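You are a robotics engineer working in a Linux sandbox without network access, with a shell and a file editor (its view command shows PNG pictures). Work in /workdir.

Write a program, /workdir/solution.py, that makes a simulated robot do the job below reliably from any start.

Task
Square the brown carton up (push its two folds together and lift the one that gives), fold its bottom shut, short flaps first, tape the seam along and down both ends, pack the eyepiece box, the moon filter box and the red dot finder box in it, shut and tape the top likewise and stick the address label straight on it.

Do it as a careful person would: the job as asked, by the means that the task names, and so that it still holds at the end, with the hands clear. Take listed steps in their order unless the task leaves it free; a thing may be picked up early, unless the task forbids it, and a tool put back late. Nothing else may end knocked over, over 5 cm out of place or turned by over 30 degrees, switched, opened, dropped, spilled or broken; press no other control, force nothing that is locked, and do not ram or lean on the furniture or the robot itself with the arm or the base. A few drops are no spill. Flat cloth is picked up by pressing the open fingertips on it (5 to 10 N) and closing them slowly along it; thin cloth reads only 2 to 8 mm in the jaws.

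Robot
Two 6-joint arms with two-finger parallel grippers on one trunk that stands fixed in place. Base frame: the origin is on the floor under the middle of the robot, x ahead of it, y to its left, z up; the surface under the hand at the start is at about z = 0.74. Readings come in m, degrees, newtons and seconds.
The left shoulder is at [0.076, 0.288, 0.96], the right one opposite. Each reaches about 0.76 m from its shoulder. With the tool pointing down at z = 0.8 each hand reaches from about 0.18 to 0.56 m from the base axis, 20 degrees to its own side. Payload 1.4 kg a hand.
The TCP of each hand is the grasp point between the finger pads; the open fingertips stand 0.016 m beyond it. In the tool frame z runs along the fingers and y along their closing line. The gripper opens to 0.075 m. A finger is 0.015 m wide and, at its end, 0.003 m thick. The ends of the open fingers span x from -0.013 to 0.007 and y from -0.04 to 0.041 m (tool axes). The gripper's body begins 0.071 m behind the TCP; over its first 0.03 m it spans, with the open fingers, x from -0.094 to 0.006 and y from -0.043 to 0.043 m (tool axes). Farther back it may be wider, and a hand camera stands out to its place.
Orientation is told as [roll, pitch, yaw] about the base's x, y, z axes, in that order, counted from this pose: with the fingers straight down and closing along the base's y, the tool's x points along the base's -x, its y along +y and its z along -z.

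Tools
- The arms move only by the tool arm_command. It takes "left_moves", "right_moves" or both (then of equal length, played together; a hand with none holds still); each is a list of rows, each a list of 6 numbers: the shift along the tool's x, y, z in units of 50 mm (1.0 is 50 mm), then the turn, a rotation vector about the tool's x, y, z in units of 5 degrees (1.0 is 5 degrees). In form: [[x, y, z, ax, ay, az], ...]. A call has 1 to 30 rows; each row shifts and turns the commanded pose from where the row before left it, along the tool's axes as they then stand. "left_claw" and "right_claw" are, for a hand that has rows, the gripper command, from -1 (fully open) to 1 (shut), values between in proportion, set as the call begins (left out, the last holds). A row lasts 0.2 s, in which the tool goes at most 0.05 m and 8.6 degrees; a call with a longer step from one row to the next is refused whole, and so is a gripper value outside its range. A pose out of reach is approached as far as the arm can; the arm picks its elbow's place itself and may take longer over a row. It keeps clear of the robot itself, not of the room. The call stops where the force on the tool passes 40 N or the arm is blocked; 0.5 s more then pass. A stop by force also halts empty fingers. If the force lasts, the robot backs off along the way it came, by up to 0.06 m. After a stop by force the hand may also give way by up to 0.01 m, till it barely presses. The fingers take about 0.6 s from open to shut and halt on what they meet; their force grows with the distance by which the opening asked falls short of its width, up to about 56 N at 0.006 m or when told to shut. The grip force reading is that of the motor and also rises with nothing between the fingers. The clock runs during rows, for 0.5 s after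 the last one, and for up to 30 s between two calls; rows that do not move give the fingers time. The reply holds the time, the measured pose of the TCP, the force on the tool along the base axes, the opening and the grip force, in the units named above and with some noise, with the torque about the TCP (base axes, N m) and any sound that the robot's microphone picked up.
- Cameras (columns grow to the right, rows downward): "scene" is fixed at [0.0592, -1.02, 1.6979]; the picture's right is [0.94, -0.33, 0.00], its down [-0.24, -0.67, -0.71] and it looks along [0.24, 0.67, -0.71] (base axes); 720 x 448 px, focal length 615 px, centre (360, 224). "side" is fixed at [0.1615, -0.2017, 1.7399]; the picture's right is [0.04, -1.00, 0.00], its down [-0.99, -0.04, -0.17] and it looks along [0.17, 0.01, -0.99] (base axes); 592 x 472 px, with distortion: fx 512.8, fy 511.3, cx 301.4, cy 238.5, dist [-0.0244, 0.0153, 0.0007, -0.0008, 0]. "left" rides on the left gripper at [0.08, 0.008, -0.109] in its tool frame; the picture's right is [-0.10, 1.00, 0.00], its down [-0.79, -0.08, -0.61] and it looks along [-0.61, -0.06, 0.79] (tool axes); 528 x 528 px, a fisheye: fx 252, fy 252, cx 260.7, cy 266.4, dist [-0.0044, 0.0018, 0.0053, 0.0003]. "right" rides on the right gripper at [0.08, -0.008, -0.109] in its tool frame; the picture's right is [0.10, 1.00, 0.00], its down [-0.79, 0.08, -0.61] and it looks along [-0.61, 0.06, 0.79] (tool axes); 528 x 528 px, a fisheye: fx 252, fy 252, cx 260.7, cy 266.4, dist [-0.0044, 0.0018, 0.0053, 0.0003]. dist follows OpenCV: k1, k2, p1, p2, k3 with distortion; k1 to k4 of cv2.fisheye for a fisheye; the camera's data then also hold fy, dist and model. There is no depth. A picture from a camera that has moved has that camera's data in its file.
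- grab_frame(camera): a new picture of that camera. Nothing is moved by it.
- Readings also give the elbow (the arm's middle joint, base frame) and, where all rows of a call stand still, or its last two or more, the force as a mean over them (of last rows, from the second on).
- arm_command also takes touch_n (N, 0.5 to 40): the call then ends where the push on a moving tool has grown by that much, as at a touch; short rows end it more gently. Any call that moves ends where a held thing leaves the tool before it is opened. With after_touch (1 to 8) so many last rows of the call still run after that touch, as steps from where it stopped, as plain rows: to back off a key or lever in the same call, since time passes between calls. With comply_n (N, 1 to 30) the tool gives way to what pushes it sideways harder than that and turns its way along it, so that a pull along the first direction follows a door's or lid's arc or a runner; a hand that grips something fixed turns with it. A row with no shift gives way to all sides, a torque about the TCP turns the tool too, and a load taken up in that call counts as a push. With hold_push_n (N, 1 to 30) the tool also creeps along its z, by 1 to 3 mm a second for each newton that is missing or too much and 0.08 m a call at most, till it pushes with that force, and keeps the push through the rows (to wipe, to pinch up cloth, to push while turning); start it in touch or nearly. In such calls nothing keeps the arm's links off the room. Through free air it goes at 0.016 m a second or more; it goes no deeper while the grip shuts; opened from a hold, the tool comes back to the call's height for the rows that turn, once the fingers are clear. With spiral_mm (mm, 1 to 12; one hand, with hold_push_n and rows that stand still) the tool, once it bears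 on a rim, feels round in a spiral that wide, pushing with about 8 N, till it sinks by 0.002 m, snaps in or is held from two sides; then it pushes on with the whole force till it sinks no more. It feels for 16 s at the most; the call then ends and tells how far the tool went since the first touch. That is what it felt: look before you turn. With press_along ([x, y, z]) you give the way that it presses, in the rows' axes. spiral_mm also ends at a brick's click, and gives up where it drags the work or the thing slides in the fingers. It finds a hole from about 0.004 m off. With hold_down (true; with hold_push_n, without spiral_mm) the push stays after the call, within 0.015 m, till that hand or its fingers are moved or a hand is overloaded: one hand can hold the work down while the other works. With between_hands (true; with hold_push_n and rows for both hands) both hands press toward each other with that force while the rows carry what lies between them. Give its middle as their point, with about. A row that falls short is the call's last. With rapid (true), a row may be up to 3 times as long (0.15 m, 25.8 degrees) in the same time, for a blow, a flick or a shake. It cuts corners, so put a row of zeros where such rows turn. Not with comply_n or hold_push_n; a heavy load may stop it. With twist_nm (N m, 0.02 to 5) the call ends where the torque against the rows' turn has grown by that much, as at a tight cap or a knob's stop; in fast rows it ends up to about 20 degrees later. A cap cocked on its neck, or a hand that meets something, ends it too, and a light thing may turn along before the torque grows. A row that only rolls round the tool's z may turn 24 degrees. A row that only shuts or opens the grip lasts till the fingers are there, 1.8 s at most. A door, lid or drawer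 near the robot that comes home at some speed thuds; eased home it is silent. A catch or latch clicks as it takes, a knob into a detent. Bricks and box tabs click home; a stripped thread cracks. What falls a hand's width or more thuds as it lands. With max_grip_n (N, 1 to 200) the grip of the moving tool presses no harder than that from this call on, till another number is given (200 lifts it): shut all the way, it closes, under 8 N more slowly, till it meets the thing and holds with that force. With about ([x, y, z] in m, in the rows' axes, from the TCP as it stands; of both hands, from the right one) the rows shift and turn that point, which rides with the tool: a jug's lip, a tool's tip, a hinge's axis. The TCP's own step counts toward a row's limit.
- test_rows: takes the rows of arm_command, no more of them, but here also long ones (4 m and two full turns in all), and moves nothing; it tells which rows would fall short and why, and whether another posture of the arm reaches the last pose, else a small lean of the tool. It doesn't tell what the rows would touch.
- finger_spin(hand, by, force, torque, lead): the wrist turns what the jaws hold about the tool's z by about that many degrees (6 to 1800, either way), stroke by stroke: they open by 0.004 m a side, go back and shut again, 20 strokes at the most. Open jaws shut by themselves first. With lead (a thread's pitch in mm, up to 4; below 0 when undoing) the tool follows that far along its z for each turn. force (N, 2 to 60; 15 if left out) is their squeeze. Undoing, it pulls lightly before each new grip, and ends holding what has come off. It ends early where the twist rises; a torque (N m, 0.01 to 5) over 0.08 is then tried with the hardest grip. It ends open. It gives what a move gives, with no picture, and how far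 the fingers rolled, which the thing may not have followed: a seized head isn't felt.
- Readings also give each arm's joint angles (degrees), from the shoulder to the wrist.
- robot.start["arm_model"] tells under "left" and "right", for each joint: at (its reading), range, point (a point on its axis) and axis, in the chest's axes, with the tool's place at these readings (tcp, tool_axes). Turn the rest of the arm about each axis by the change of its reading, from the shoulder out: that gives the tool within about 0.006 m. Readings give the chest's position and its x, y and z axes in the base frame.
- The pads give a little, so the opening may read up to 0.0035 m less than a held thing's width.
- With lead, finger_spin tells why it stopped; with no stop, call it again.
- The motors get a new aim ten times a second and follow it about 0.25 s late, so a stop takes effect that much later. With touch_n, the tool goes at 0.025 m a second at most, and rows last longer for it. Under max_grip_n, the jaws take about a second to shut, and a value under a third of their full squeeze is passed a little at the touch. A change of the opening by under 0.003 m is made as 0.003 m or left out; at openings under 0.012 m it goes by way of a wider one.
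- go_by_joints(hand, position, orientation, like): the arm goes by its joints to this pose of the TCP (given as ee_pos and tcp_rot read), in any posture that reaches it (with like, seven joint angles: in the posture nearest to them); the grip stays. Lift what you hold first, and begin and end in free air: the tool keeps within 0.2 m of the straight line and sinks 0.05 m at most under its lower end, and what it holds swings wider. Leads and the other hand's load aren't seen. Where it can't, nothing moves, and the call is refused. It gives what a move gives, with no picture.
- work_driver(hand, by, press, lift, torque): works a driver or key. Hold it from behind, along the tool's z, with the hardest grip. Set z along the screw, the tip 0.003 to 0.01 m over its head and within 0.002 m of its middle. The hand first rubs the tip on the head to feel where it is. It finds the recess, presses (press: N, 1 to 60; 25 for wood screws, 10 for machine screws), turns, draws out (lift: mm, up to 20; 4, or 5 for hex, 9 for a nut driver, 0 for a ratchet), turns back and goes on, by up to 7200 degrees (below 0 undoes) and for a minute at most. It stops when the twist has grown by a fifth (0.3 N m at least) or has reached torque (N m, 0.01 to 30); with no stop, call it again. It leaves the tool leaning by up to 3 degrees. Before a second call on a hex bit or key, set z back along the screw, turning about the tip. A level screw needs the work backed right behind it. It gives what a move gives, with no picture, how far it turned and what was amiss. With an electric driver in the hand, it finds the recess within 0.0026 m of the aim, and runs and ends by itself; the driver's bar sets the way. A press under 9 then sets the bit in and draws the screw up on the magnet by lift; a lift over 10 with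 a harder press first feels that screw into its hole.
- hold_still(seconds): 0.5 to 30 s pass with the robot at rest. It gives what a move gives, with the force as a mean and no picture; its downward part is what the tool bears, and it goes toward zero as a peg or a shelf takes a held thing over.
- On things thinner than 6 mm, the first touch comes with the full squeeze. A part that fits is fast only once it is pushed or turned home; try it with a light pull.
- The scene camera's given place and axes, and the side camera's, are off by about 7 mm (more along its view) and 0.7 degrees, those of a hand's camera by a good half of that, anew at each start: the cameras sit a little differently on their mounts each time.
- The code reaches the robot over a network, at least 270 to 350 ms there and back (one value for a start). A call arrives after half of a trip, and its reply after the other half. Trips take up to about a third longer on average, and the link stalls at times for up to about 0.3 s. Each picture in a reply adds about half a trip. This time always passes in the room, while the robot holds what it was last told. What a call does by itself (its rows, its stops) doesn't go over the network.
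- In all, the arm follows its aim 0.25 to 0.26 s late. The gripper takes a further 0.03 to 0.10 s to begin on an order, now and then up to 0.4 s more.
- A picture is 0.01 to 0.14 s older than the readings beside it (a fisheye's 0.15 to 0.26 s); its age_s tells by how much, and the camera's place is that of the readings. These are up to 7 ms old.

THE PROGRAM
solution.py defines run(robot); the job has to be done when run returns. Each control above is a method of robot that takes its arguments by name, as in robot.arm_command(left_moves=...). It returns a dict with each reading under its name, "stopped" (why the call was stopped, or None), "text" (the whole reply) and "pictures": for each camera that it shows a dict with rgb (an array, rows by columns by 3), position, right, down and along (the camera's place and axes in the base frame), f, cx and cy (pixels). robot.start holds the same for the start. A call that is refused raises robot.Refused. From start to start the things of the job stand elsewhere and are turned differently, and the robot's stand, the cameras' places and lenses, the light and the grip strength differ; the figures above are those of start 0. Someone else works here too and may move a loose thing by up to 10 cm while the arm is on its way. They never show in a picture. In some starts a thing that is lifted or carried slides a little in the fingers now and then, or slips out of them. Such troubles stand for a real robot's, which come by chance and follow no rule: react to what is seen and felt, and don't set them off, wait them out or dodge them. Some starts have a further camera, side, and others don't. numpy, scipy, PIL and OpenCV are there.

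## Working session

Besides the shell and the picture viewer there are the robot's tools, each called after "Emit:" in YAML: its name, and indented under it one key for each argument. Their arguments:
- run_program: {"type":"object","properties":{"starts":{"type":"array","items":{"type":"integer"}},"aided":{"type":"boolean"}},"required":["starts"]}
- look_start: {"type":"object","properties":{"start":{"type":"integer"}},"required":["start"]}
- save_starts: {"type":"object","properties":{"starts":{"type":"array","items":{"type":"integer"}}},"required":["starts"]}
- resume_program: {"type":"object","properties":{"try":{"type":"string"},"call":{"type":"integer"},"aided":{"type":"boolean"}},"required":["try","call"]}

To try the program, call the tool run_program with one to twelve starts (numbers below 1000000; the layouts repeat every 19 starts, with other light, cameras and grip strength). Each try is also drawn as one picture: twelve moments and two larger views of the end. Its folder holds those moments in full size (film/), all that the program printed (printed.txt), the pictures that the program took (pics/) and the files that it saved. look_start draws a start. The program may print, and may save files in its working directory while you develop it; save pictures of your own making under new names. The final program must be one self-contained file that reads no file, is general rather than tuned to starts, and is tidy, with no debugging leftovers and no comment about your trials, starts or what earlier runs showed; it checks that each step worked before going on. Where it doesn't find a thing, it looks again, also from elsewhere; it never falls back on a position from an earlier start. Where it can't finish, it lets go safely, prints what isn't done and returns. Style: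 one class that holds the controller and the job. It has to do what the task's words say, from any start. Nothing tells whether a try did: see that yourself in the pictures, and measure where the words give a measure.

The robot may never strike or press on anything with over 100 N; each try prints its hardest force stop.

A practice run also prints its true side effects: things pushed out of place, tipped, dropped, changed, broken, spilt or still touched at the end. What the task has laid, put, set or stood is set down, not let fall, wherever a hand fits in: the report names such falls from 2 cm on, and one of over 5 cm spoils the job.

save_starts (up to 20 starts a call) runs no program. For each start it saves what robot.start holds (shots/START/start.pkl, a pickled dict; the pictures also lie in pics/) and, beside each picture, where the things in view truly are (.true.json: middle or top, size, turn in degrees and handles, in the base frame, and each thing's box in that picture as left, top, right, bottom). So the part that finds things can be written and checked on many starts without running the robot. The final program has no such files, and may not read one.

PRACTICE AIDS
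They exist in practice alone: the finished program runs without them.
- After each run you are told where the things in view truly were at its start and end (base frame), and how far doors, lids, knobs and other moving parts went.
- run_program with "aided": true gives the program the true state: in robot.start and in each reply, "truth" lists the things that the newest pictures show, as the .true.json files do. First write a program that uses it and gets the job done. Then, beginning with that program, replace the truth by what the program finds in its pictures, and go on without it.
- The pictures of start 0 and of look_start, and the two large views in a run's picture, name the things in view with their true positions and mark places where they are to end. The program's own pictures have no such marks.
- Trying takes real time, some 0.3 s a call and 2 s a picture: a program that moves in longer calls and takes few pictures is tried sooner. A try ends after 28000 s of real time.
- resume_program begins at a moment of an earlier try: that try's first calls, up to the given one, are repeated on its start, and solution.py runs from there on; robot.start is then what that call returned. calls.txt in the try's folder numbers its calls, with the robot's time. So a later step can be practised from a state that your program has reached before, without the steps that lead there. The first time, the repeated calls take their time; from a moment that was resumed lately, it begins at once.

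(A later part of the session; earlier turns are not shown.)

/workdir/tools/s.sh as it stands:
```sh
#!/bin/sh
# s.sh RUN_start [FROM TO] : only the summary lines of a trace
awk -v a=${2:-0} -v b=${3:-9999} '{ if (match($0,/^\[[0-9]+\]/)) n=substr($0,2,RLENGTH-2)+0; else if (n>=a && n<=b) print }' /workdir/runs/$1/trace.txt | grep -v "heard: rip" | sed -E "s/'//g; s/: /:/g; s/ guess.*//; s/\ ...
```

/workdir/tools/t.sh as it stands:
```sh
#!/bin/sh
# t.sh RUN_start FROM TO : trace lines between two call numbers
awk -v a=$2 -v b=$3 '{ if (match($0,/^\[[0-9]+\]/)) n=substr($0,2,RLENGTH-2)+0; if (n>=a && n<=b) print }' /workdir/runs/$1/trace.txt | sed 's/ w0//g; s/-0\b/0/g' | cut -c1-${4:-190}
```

```bash
cd /workdir; tools/s.sh 067_start2 334 445 | cut -c1-110; tools/t.sh 067_start2 339 356 150 | grep '^\['; tools/t.sh 067_start2 270 286 150 | grep '^\['
```

```text
 > right hand out of reach, approached as far as the arm can:row 3 (row 3:joint 4 at its end (1 is at the shou
 > right hand out of reach, approached as far as the arm can:row 2 (row 2:joint 4 at its end (1 is at the shou
 track 341 sc61 at 386,-124,866 y124 err -4,-2,0 y0.8 W89/89 fl 16,85,1,85 {lB:85, bB:17, rB:87}
 341 bend l0.3/t54a101c150 r0.1/t18a-150c-46
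 track 359 sc57 at 373,-138,866 y123 err -6,-2,0 y-0.3 W90/89 fl 20,83,1,86 {lB:85, bB:20, rB:87}
 let go at 359
 track 364 sc57 at 373,-137,866 y123 err -6,-1,0 y-0.3 W89/89 fl 20,85,3,61 {lB:85, bB:20, rB:87}
 364 bend l0.4/t54a101c150 r0.1/t18a-150c-46
 track 383 sc59 at 361,-150,866 y122 err -6,-2,0 y0.7 W88/88 fl 28,84,4,64 {lB:86, bB:28, rB:87}
 let go at 383
 track 388 sc59 at 362,-149,866 y122 err -5,-1,0 y0.8 W88/88 fl 28,83,3,60 {lB:86, bB:28, rB:87}
 388 bend l0.5/t54a101c150 r0.1/t18a-150c-46
 track 407 sc52 at 352,-160,866 y121 err -5,-1,0 y0.2 W88/88 fl 28,82,2,63 {lB:86, bB:29, rB:88}
 let go at 407
 track 412 sc51 at 352,-160,866 y121 err -5,-1,0 y-0.0 W89/88 fl 29,83,1,65 {lB:86, bB:29, rB:88}
 412 bend l0.3/t45a90c145 r0.3/t18a-150c-46
 track 428 sc49 at 345,-167,866 y121 err -2,1,0 y-0.3 W88/87 fl 48,85,-0,69 {lB:88, bB:46, rB:89}
 428 bend r0.6/t27a-170c-62 l0.1/t36a98c169
 track 444 sc52 at 364,-155,866 y123 err -6,-1,0 y0.3 W90/89 fl 45,83,3,70 {lB:85, bB:45, rB:88}
 let go at 444
UNFINISHED 4 fold the long bottom flaps
[342] 800 travel |l 432,-84,1020 e0,1,-8 F1,0,1 w30 |r 295,-176,976 e-1,1,3 F0,0,0 
[343] 802 settle |l 438,-81,998 e-1,-1,4 F0,0,2 w30 |r 298,-174,948 e-1,1,3 F0,0,2 
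[344] 804 bend |l 410,-88,978 e34,9,8 F5,2,3 w30 |r 317,-160,953 e-25,-20,-19 F-6,-3,-1 C=326,-163,866,-54,90 fB=5 bB=30
[345] 805 bend |l 408,-98,978 e24,9,14 F0,5,1 w30 |r 311,-166,953 e-14,-11,-10 F-2,-1,0 C=320,-168,866,-56,90
[346] 806 bend |l 412,-105,973 e28,5,21 F3,1,3 w30 |r 309,-169,952 e-6,-6,-3 F-2,-1,0 C=319,-171,866,-57,90
[347] 808 bend |l 408,-112,973 e30,2,24 F4,1,4 w30 |r 304,-172,947 e-4,-5,1 F-2,-1,0 C=314,-175,866,-59,90 fB=3 fT=4
[348] 809 bend |l 405,-114,971 e37,1,32 F4,2,6 w30 |r 303,-172,943 e-11,-10,-7 F-2,-3,0 
[349] 810 bend |l 402,-116,971 e43,-1,41 F5,5,8 w30 |r 302,-172,944 e-14,-12,-10 F-3,-4,-1 C=312,-176,866,-59,90 bB=33
[350] 812 bend |l 399,-118,969 e49,-3,51 F6,3,7 w30 |r 302,-173,944 e-18,-15,-13 F-5,-2,-3 bB=35
[351] 813 bend |l 398,-119,967 e51,-6,61 F3,4,10 w31 |r 302,-172,946 e-22,-18,-14 F-4,-4,-1 bB=37 bT=-2
[352] 814 bend |l 401,-121,965 e51,-14,79 F2,5,12 w31 |r 305,-171,948 e-24,-20,-14 F-4,-3,-2 C=314,-177,867,-60,90 fT=2
[353] 815 bend |l 401,-120,965 e51,-16,72 F4,2,9 w31 |r 306,-170,948 e-26,-22,-15 F-5,-4,-2 fB=5 bT=0
[355] 821 bend |l 425,-90,1020 e-2,0,4 F-2,2,-1 w30 |r 292,-178,970 e-1,-1,-5 F1,1,0 C=313,-176,866,-57,90 fB=2 bB=20
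[356] 822 travel |l 385,9,1060 e1,-3,-3 F3,-1,1 w30 |r 295,-171,1087 e0,-1,-3 F0,0,-2 
[271] 694 travel |l 333,-4,942 e1,2,4 F0,0,1 |r 469,-213,997 e2,-1,3 F2,1,1 w30 
[272] 696 settle |l 336,-8,914 e1,2,3 F0,0,0 |r 467,-211,968 e2,0,2 F0,0,0 w30 
[273] 697 settle |l 338,-9,914 e-2,3,-1 F-2,0,0 |r 467,-211,971 e0,0,-9 F0,1,-1 w30 
[274] 699 bend |l 346,-20,917 e-9,9,-4 F-2,5,-1 |r 451,-189,971 e20,-17,-2 F2,-3,0 w30 C=349,-156,867,-53,90 rB=11 W=85
[275] 700 bend |l 344,-21,917 e-10,10,-6 F-3,6,0 |r 453,-174,978 e30,-23,9 F1,-5,0 w31 C=355,-158,872,-49,90 rB=19
[276] 701 bend |l 342,-19,914 e-8,6,-2 F-2,4,2 |r 452,-164,976 e35,-19,13 F5,-5,3 w30 C=357,-155,872,-47,90 rB=27
[277] 702 bend |l 340,-17,913 e-11,5,0 F-4,4,2 |r 449,-158,966 e34,-17,15 F5,-4,3 w30 C=356,-153,869,-47,90 rB=35
[278] 704 bend |l 340,-17,913 e-14,6,-1 F-5,4,2 |r 446,-153,957 e34,-17,16 F4,-3,3 w30 C=355,-152,866,-47,90 rB=44
[279] 705 bend |l 341,-16,913 e-14,6,0 F-4,3,1 |r 447,-148,952 e36,-18,21 F4,-4,4 w30 C=357,-152,866,-46,90 rB=50
[280] 706 bend |l 342,-16,912 e-15,7,0 F-6,5,2 |r 448,-143,951 e44,-18,31 F4,-5,5 w30 C=359,-151,866,-45,90 rB=52 bB=-4 bT=2
[281] 707 bend |l 343,-16,912 e-18,7,0 F-9,5,3 |r 448,-138,952 e54,-15,44 F6,-5,6 w30 
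[282] 708 bend |l 344,-16,912 e-19,8,0 F-8,6,2 |r 448,-135,953 e63,-13,56 F5,-5,8 w30 fB=-5
[283] 710 bend |l 348,-17,911 e-17,9,-1 F-5,6,0 |r 447,-132,945 e64,-5,66 F0,-4,12 w30 C=363,-152,866,-46,90 rB=62 bB=-8
[284] 711 bend |l 348,-17,911 e-15,8,0 F-4,6,2 |r 449,-132,943 e64,0,72 F0,-4,12 w30 
[285] 712 bend |l 346,-16,912 e-17,10,1 F1,0,1 |r 459,-134,955 e76,-1,83 F2,0,2 w30 rB=50 bB=-2 fB=-3
```

```bash
cd /workdir && wc -l src/*.py && cat src/a_geometry.py src/b_things.py src/d_planning.py
```

```text
   200 src/a_geometry.py
   114 src/b_things.py
   368 src/c_vision.py
   187 src/d_planning.py
   322 src/e_strokes.py
   307 src/f_control.py
   579 src/g_job.py
  2077 total
"""Erects a flat carton, tapes its bottom, packs it, tapes its top and labels it.

Lengths are in metres, forces in newtons, joint angles in radians and all other angles in degrees.
"""
import contextlib
import copy
import itertools
from collections import namedtuple
from functools import partial

import cv2
import numpy as np
from scipy.interpolate import interp1d
from scipy.sparse.csgraph import dijkstra
from scipy.spatial.transform import Rotation, Slerp

X, Y, Z = np.eye(3)
LEFT, RIGHT = HANDS = ("left", "right")
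SIDE, OTHER = {LEFT: 1, RIGHT: -1}, {LEFT: RIGHT, RIGHT: LEFT}
TABLE = 0.74


# ---------------------------------------------------------------- geometry

Box = namedtuple("Box", "centre half axes")


def vec(*values):
    return np.array(values, float)


def norm(v):
    return np.linalg.norm(v, axis=-1)


def dot(a, b):
    return (a * b).sum(-1)


def unit(v):
    return v / (norm(v)[..., None] + 1e-12)


def cos(degrees):
    return np.cos(np.radians(degrees))


def sin(degrees):
    return np.sin(np.radians(degrees))


def heading(yaw):
    return vec(cos(yaw), sin(yaw), 0)


def turn(axis, degrees):
    return Rotation.from_rotvec(np.multiply.outer(np.radians(degrees), axis)).as_matrix()


def wrapped(degrees, period=360):
    return (degrees + period / 2) % period - period / 2


def block(centre, size, axes=np.eye(3)):
    return Box(vec(*centre), vec(*size) / 2, axes)


def placed(boxes, origin, axes):
    return [Box(origin + axes @ box.centre, box.half, axes @ box.axes) for box in boxes]


def distance(points, boxes):
    """Signed distance from each point to the nearest box."""
    points = np.asarray(points, np.float32)
    nearest = np.full(points.shape[:-1], 1.0, np.float32)
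    flat = points.reshape(-1, 3).T
    for centre, half, axes in boxes:
        beyond = np.abs(np.float32(axes.T) @ flat - np.float32(centre @ axes)[:, None]) - np.float32(half)[:, None]
        gap = np.sqrt((np.maximum(beyond, 0) ** 2).sum(0)) + np.minimum(beyond.max(0), 0)
        nearest = np.minimum(nearest, gap.reshape(nearest.shape))
    return nearest


def hidden(points, eye, boxes):
    """Whether a box stands between the eye and each point."""
    result = np.zeros(len(points), bool)
    for centre, half, axes in boxes:
        start, way = (eye - centre) @ axes, (points - eye) @ axes + 1e-12
        inner = np.maximum(half - 0.0002, 0)
        near, far = (-inner - start) / way, (inner - start) / way
        enter, leave = np.minimum(near, far).max(1), np.maximum(near, far).min(1)
        result |= (enter < leave) & (enter < 1) & (leave > 0)
    return result


# ---------------------------------------------------------------- the arms

JOINT_RANGE = np.radians([[-148, 173], [-88, 118], [2, 175], [-88, 88], [2, 178], [-118, 118]])
JOINT_STIFFNESS = vec(80, 80, 80, 10, 10, 10)
UPPER_ARM, FOREARM, FOREARM_KINK = 0.264, 0.2522, np.radians(13.75)
TOOL_DOWN = np.diag([-1.0, 1.0, -1.0])
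TIP = 0.016
OPEN = 0.075

Arm = namedtuple("Arm", "tcp axes pivots spindles")


def forward(hand, joints):
    """The tool's pose and each joint's place and axis, for one or many sets of joint angles."""
    side = SIDE[hand]
    q = np.moveaxis(joints, -1, 0)[..., None]
    out = X * np.cos(q[0]) - side * Y * np.sin(q[0])
    across = np.cross(Z, out)

    def pitched(angle):
        return out * np.sin(angle) + Z * np.cos(angle)

    base = vec(0.06, 0.3 * side, 0.96) + 0 * out
    shoulder = base + 0.02 * out
    elbow = shoulder + UPPER_ARM * pitched(q[1])
    wrist = elbow + FOREARM * pitched(q[1] + q[2] - FOREARM_KINK)
    link = pitched(q[1] + q[2] + q[3])
    head = wrist + 0.074 * link
    z = link * np.sin(q[4]) - side * across * np.cos(q[4])
    unrolled = np.cross(across, link)
    x = unrolled * np.cos(q[5]) - side * np.cross(z, unrolled) * np.sin(q[5])
    return Arm(head + 0.1663 * z + 0.044 * x, np.stack([x, np.cross(z, x), z], -1),
               np.stack([base, shoulder, elbow, wrist, head, head], -2),
               np.stack([-side * Z + 0 * out, across, across, across, -side * unrolled, -side * z], -2))


def inverse(hand, tcp, axes):
    """Joint angles for one or many tool poses; NaN where the arm is too short."""
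    side = SIDE[hand]
    x, z = axes[..., 0], axes[..., 2]
    head = tcp - 0.1663 * z - 0.044 * x - vec(0.06, 0.3 * side, 0.96)
    out = unit(head * vec(1, 1, 0))
    across = np.cross(Z, out)
    pitch = (np.arctan2(dot(z, out), z[..., 2]) + 1) % (2 * np.pi) - 1
    reach, rise = dot(head, out) - 0.02 - 0.074 * np.sin(pitch), head[..., 2] - 0.074 * np.cos(pitch)
    with np.errstate(invalid="ignore"):
        bend = np.arccos((reach ** 2 + rise ** 2 - UPPER_ARM ** 2 - FOREARM ** 2) / (2 * UPPER_ARM * FOREARM))
    lift = np.arctan2(reach, rise) - np.arctan2(FOREARM * np.sin(bend), UPPER_ARM + FOREARM * np.cos(bend))
    unrolled = np.cross(across, out * np.sin(pitch)[..., None] + Z * np.cos(pitch)[..., None])
    return np.stack([-side * np.arctan2(out[..., 1], out[..., 0]), lift, bend + FOREARM_KINK,
                     pitch - lift - bend - FOREARM_KINK, np.arccos(np.clip(-side * dot(z, across), -1, 1)),
                     -side * np.arctan2(dot(x, np.cross(z, unrolled)), dot(x, unrolled))], -1)


def leeway(joints):
    """Degrees to the nearest joint limit or to the stretched elbow."""
    room = np.minimum(joints - JOINT_RANGE[:, 0], JOINT_RANGE[:, 1] - joints)
    room[..., 2] -= FOREARM_KINK + 0.1
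    return np.degrees(np.nan_to_num(room.min(-1), nan=-1))


def levers(arm, point):
    """How fast a point on the hand moves with each joint."""
    return np.cross(arm.spindles, point[..., None, :] - arm.pivots)


def fingertip(axes, way, width=0.0):
    """The fingertips' foremost point along a way, from the TCP."""
    corners = [(x, y * (width / 2 + 0.003), TIP) for x in (-0.013, 0.007) for y in (-1, 1)]
    corners = vec(*corners) @ np.swapaxes(axes, -1, -2)
    weight = np.exp(corners @ unit(way) / 0.0007)[..., None]
    return (weight * corners).sum(-2) / weight.sum(-2)


def hand_spheres(hand, width):
    """Spheres (x, y, z, radius; tool frame) that fill the fingers, the gripper's body and the camera."""
    spheres = []
    for depth, count in ((0.08, 2), (0.18, 3), (0.3, 3), (0.45, 4), (0.62, 4), (0.8, 5), (1.0, 5)):
        radius = 0.0015 + 0.0115 * depth
        for x, side in itertools.product(np.linspace(0.007 - radius, -0.007 - 0.080 * depth ** 1.25, count), (-1, 1)):
            spheres.append((x, side * (width / 2 + radius), 0.0145 - 0.0725 * depth, min(radius, 0.013 + 0.05 * x)))
    spheres += [(x, y, -0.074, 0.014) for x in np.linspace(-0.008, -0.081, 4) for y in np.linspace(-0.034, 0.034, 4)]
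    spheres += [(-0.044, 0, z, 0.03) for z in (-0.1, -0.135, -0.17)]
    spheres += [(x, 0.008 * SIDE[hand], -0.113, 0.011) for x in np.linspace(0.005, 0.065, 6)]
    return vec(*spheres, (0.088, 0.008 * SIDE[hand], -0.117, 0.019))


def arm_spheres(hand, joints, tool):
    """Centres and radii of spheres that fill the whole arm, with the given ones on its tool."""
    arm = forward(hand, joints)
    base, shoulder, elbow, wrist, head, _ = np.moveaxis(arm.pivots, -2, 0)
    across, outward = arm.spindles[..., 1, :], SIDE[hand] * arm.spindles[..., 4, :]
    knee = elbow + 0.058 * np.cross(unit(wrist - elbow), across) + 0.014 * unit(wrist - elbow)
    hinge = (elbow + knee) / 2 + 0.02 * unit(wrist - elbow)
    links = [(head + 0.045 * outward, head + 0.072 * outward, 2, 0.034), (wrist, head + 0.05 * outward, 2, 0.036),
             (knee, wrist, 7, 0.04), (hinge - 0.04 * across, hinge + 0.04 * across, 2, 0.05), (shoulder, elbow, 6, 0.045),
             (base - 0.045 * Z, base - 0.09 * Z, 2, 0.055)]
    centres = [np.linspace(start, end, count, axis=-2) for start, end, count, _ in links]
    radii = [np.full(count, radius) for _, _, count, radius in links]
    carried = arm.tcp[..., None, :] + tool[:, :3] @ np.swapaxes(arm.axes, -1, -2)
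    return np.concatenate([carried] + centres, -2), np.concatenate([tool[:, 3]] + radii)


MOUNT = block((0.03, 0, 0.8175), (0.284, 0.864, 0.079))


# ---------------------------------------------------------------- the things

LENGTH, WIDTH, HEIGHT, FLAP, PLY = 0.21, 0.15, 0.101, 0.075, 0.0035
HINGE, LID = (0.051, 0.047), 0.0527
GOODS = {"red dot finder box": ((0.04, 0.1, 0.04), "orange"),
         "eyepiece box": ((0.044, 0.075, 0.044), "blue"),
         "moon filter box": ((0.045, 0.05, 0.025), "green")}
BOARD = (0.19, 0.12, 0.009)
LABEL = (0.076, 0.114, 0.0006)
BUTT, REEL, ROLLER = vec(-0.14, -0.017, 0), vec(0.036, 0.01, 0), vec(0.1415, -0.05, 0)


def carton_parts(corner, *flaps):
    """Four walls, four upper flaps and four lower flaps, each four in the order -y, +x, +y, -x."""
    half_side = WIDTH / 2 * heading(corner)
    corners = [x * LENGTH / 2 * X + y * half_side for x, y in ((-1, -1), (1, -1), (1, 1), (-1, 1))]
    parts = [None] * 12
    for i in range(4):
        start, end = corners[i], corners[(i + 1) % 4]
        middle, along, span = (start + end) / 2, unit(end - start), norm(end - start)
        out = vec(along[1], -along[0], 0)
        parts[i] = block(middle + out * PLY / 2, (span, PLY, HEIGHT), np.column_stack([along, -out, Z]))
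        for index, up in ((i, Z), (4 + i, -Z)):
            way, face = up * cos(flaps[index]) - out * sin(flaps[index]), out * cos(flaps[index]) + up * sin(flaps[index])
            parts[4 + index] = block(middle + HINGE[i % 2] * up + FLAP / 2 * way + PLY / 2 * cos(flaps[index]) * out,
                                     (span - 0.008, PLY, FLAP), np.column_stack([along, face, way]))
    return parts


def drum(centre, radius, height, count):
    width = 2 * radius * np.tan(np.pi / 2 / count)
    return [block(centre, (2 * radius, width, height), turn(Z, 180 * i / count)) for i in range(count)]


def solid(*size):
    return [block((0, 0, 0), size)]


def gun_parts():
    return [block((-0.088, -0.017, 0), (0.128, 0.02, 0.03)), *drum(REEL, 0.052, 0.047, 6),
            *drum(REEL, 0.035, 0.053, 5), block(ROLLER, (0.022, 0.022, 0.052))]


def feeder_parts():
    return [block((0, 0, 0), LABEL), block((0, 0.029, -0.039), (0.117, 0.107, 0.072))]


def sign_parts():
    return [block((0.074, 0, 0.128), (0.002, 0.418, 0.296), turn(Y, 30))]


def table_parts():
    return [block((0.5, -0.4, -0.02), (1.0, 1.6, 0.04))]


class Thing:
    """Boxes with a state: x, y, z, yaw, pitch, roll and the numbers that its shape depends on."""

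    def __init__(self, parts, position, yaw=0, pitch=0, roll=0, shape=(), colour=None):
        self.parts, self.colour = parts, colour
        self.state = vec(*position, yaw, pitch, roll, *shape)

    @property
    def centre(self):
        return self.state[:3].copy()

    @property
    def yaw(self):
        return self.state[3]

    @property
    def axes(self):
        return Rotation.from_euler("ZYX", self.state[3:6], degrees=True).as_matrix()

    @property
    def boxes(self):
        return placed(self.parts(*self.state[6:]), self.centre, self.axes)

    def changed(self, index, values):
        other = copy.copy(self)
        other.state = self.state.copy()
        other.state[index] = values
        return other

    def posed(self, centre, axes):
        return self.changed(slice(6), np.r_[centre, Rotation.from_matrix(axes).as_euler("ZYX", degrees=True)])


class Outline:
    """Points along the edges of a thing, which follow it when its state changes."""

    def __init__(self, thing, step):
        boxes, rows = thing.boxes, []
        for (index, box), axis in itertools.product(enumerate(boxes), range(3)):
            count = int(2 * box.half[axis] / step + 0.3)
            along, first, second = np.roll(np.eye(3), -axis, 0)
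            for a, b, i in itertools.product((-first, first), (-second, second), range(count)):
                rows.append((index, a + b + along * ((2 * i + 1) / count - 1), along, a, b))
        self.owner = np.array([row[0] for row in rows])
        self.local = np.array([row[1:] for row in rows])
        points = self.of(thing)[:, 0]
        free = np.all([(self.owner == i) | (distance(points, [box]) > 0.0001) for i, box in enumerate(boxes)], 0)
        self.owner, self.local = self.owner[free], self.local[free]

    def of(self, thing):
        """For each point: its place, the way of its edge and the normals of the two faces that meet there."""
        centres, halves, axes = (np.array(column)[self.owner] for column in zip(*thing.boxes))
        edges = self.local.copy()
        edges[:, 0] *= halves
        edges = edges @ np.swapaxes(axes, 1, 2)
        edges[:, 0] += centres
        return edges



# ---------------------------------------------------------------- planning

ZERO = np.zeros(3)
JOINT_TRAVEL = vec(0.45, 0.4, 0.3, 0.33, 0.33, 0.3)
FEASIBLE = 30

# The point to be at. With a way, the fingertips lead along it; work holds the boxes of the thing being worked on.
Step = namedtuple("Step", "point way force twist work", defaults=(None, ZERO, np.eye(3), ()))


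def orientations(step, spins):
    """Orientations of the tool, evenly spread between straight down and level."""
    return np.concatenate([turn(heading(azimuth), lean) @ turn(Z, np.arange(0, 360, 360 / spins)) @ TOOL_DOWN
                           for lean in np.arange(0, 89, step)
                           for azimuth in np.linspace(0, 360, max(1, int(360 * sin(lean) / step)), endpoint=False)])


ANY = orientations(9, 24)


def apart(axes, other):
    """The angle between orientations."""
    return np.degrees(np.arccos(np.clip(((axes * other).sum((-1, -2)) - 1) / 2, -1, 1)))


def clearance(spheres, boxes):
    """The gap from each of an arm's spheres to the boxes. The last eight, above the elbow, can only meet the other arm."""
    centres, radii = spheres
    gaps = distance(centres, boxes) - radii
    gaps[..., -8:] = 1
    return gaps


def between_spheres(own, other):
    """For each of the own spheres the gap to the nearest of the others."""
    (a, own_radii), (b, other_radii) = own, other
    a, b = np.float32(a), np.float32(b)
    squares = (a * a).sum(-1)[..., None] + (b * b).sum(-1)[..., None, :] - 2 * a @ np.swapaxes(b, -1, -2)
    return (np.sqrt(np.abs(squares)) - np.float32(other_radii)).min(-1) - own_radii


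class Hand:
    """A hand with its opening and what it holds: a thing, given in the tool's frame, of some weight."""

    def __init__(self, name, calibration, width=0.0, held=None, weight=0.0):
        self.name, self.calibration, self.width, self.held, self.weight = name, calibration, width, held, weight
        self.tool = hand_spheres(name, width)
        if held:
            points = Outline(held, 0.03).of(held)[:, 0]
            self.tool = np.vstack([self.tool, np.c_[points, np.full(len(points), 0.002)]])

    def set(self, width, held=None, weight=0.0):
        return Hand(self.name, self.calibration, width, held, weight)

    def spheres(self, joints):
        return arm_spheres(self.name, joints, self.tool)

    def order(self, joints):
        """The readings to ask for, so that the joints truly stand so under the load."""
        if self.held:
            arm = forward(self.name, joints)
            joints = joints + levers(arm, arm.tcp + arm.axes @ self.held.centre) @ Z * self.weight / JOINT_STIFFNESS
        return joints - self.calibration.offsets(self.name)


class Reach:
    """A hand that is to pass through steps, in one of the orientations offered, with a point of its tool."""

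    def __init__(self, hand, steps, offered, dislike=0, at=ZERO, berth=0.012):
        self.hand, self.steps, self.offered, self.at, self.berth = hand, steps, offered, at, berth
        self.dislike = dislike + np.zeros(len(offered))
        self.axes, self.bias, self.cost = offered[0] if len(offered) == 1 else None, ZERO, np.inf

    def prefer(self, joints):
        """Prefers the orientations in which the first step is a short way from these joint angles."""
        way = norm((self.joints(self.steps[0], self.offered)[0] - joints) * JOINT_TRAVEL)
        self.dislike = self.dislike + np.nan_to_num(way / 0.6) ** 2

    def working_point(self, step, axes):
        return axes @ self.at if step.way is None else fingertip(axes, step.way, self.hand.width)

    def joints(self, step, axes=None):
        """The joint angles at the step, and those from which the soft joints give way to them under its force."""
        axes, point = step.twist @ (self.axes if axes is None else axes), step.point + self.bias
        joints = inverse(self.hand.name, point - self.working_point(step, axes), axes)
        return joints, joints + levers(forward(self.hand.name, joints), point) @ step.force / JOINT_STIFFNESS

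    def strain(self):
        """What each orientation costs by dislike, by nearness to the joints' limits and by giving way."""
        cost, fit = np.full(len(self.offered), np.inf), np.flatnonzero(self.dislike < FEASIBLE)
        room, lag = np.full(len(fit), 90.0), np.zeros(len(fit))
        for step in self.steps:
            joints, pushing = self.joints(step, self.offered[fit])
            order = self.hand.order(pushing)
            room = np.minimum(room, np.minimum(leeway(self.hand.order(joints)), leeway(order) + 3))
            lag = np.maximum(lag, norm(forward(self.hand.name, order).tcp - forward(self.hand.name, joints).tcp))
            fit, room, lag = fit[room > 4], room[room > 4], lag[room > 4]
        cost[fit] = self.dislike[fit] + (np.maximum(18 - room, 0) / 6) ** 2 + (np.maximum(lag - 0.085, 0) / 0.022) ** 2
        return cost

    def crowding(self, axes, boxes, others):
        """By how much the hand comes too near to the boxes, the work and the other arm, for each orientation."""
        worst = np.zeros(len(axes))
        for i in range(max(len(places) for places in [self.steps] + others)):
            step = self.steps[min(i, len(self.steps) - 1)]
            spheres = self.hand.spheres(self.joints(step, axes)[0])
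            berth = np.clip(0.13 * norm(spheres[0] - step.point) - 0.003, -0.003, self.berth)
            lack = berth - clearance(spheres, boxes + list(step.work))
            for places in others:
                lack = np.maximum(lack, self.berth - between_spheres(spheres, places[min(i, len(places) - 1)]))
            worst = np.maximum(worst, lack.max(-1))
        return worst

    def choose(self, strain, boxes, others):
        order, best = np.argsort(strain), (FEASIBLE, None)
        for chunk in np.split(order, [8, 32, *range(96, len(order), 128)]):
            chunk = chunk[strain[chunk] < best[0] - 0.05]
            if len(chunk):
                cost = strain[chunk] + (self.crowding(self.offered[chunk], boxes, others) / 0.003) ** 2
                best = min(best, (cost.min(), self.offered[chunk[cost.argmin()]]), key=lambda pair: pair[0])
        return best


def plan(reaches, boxes, parked=()):
    """Gives each reach its orientation and returns the cost, which is infinite if they cannot be done."""
    strains, least = {reach: reach.strain() for reach in reaches}, np.inf
    for order in itertools.permutations(reaches):
        others, choices = [[spheres] for spheres in parked], {}
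        for reach in order:
            cost, axes = reach.choose(strains[reach], boxes, others)
            if axes is None:
                break
            choices[reach] = cost, axes
            others.append([reach.hand.spheres(reach.joints(step, axes)[0]) for step in reach.steps])
        if not choices:
            break
        if len(choices) == len(reaches) and sum(cost for cost, _ in choices.values()) < least:
            least = sum(cost for cost, _ in choices.values())
            for reach in reaches:
                reach.cost, reach.axes = choices[reach]
    return least


def resampled(path, count):
    lengths = np.r_[0, np.cumsum(norm(np.diff(path, axis=0) * JOINT_TRAVEL) + 1e-9)]
    return np.transpose([np.interp(np.linspace(0, lengths[-1], count), lengths, joint) for joint in np.transpose(path)])


def route(hand, start, goal, boxes, other, berth):
    """Joint angles that lead the hand through free air from start to goal, or None."""
    def gaps(joints):
        spheres = hand.spheres(joints)
        return spheres[0], np.minimum(clearance(spheres, boxes), between_spheres(spheres, other))

    def free(joints):
        centres, gap = gaps(joints)
        needed = np.min([0.1 * norm(centres - place) + room - 0.004 for place, room in ends], 0)
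        return (gap > np.minimum(needed, berth)).all(-1)

    ends, nodes, chance = [gaps(start), gaps(goal)], [], np.random.default_rng(0)
    for arm in (forward(hand.name, start), forward(hand.name, goal)):
        for back, up in ((0.04, 0), (0.09, 0), (0, 0.05), (0, 0.11), (0, 0.18), (0.05, 0.05), (0.07, 0.12)):
            nodes.append(inverse(hand.name, arm.tcp - back * arm.axes[:, 2] + up * Z, arm.axes))
    high = [nodes[3], nodes[10], start, goal, inverse(hand.name, vec(0.3, 0.3 * SIDE[hand.name], 1.05), TOOL_DOWN)]
    high = np.array([node for node in high if np.isfinite(node).all()])
    scatter = chance.dirichlet(np.full(len(high), 0.5), 120) @ high + chance.normal(0, 0.2, (120, 6))
    nodes = np.vstack([nodes, scatter])
    nodes = nodes[leeway(hand.order(nodes)) > 3]
    nodes = np.vstack([start, goal, nodes[free(nodes)][:60]])
    lengths, checked = norm((nodes[:, None] - nodes) * JOINT_TRAVEL) + 0.03, set()
    while len(checked) < 400:
        before, path = dijkstra(lengths, indices=1, return_predecessors=True)[1], [0]
        if before[0] < 0:
            break
        while path[-1] != 1:
            path.append(before[path[-1]])
        for edge in zip(path, path[1:]):
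            if edge not in checked:
                checked.add(edge)
                if not free(np.linspace(*nodes[list(edge)], int(lengths[edge] / 0.018) + 2)).all():
                    lengths[edge] = lengths[edge[::-1]] = np.inf
                    break
        else:
            return nodes[path]
    return None
```

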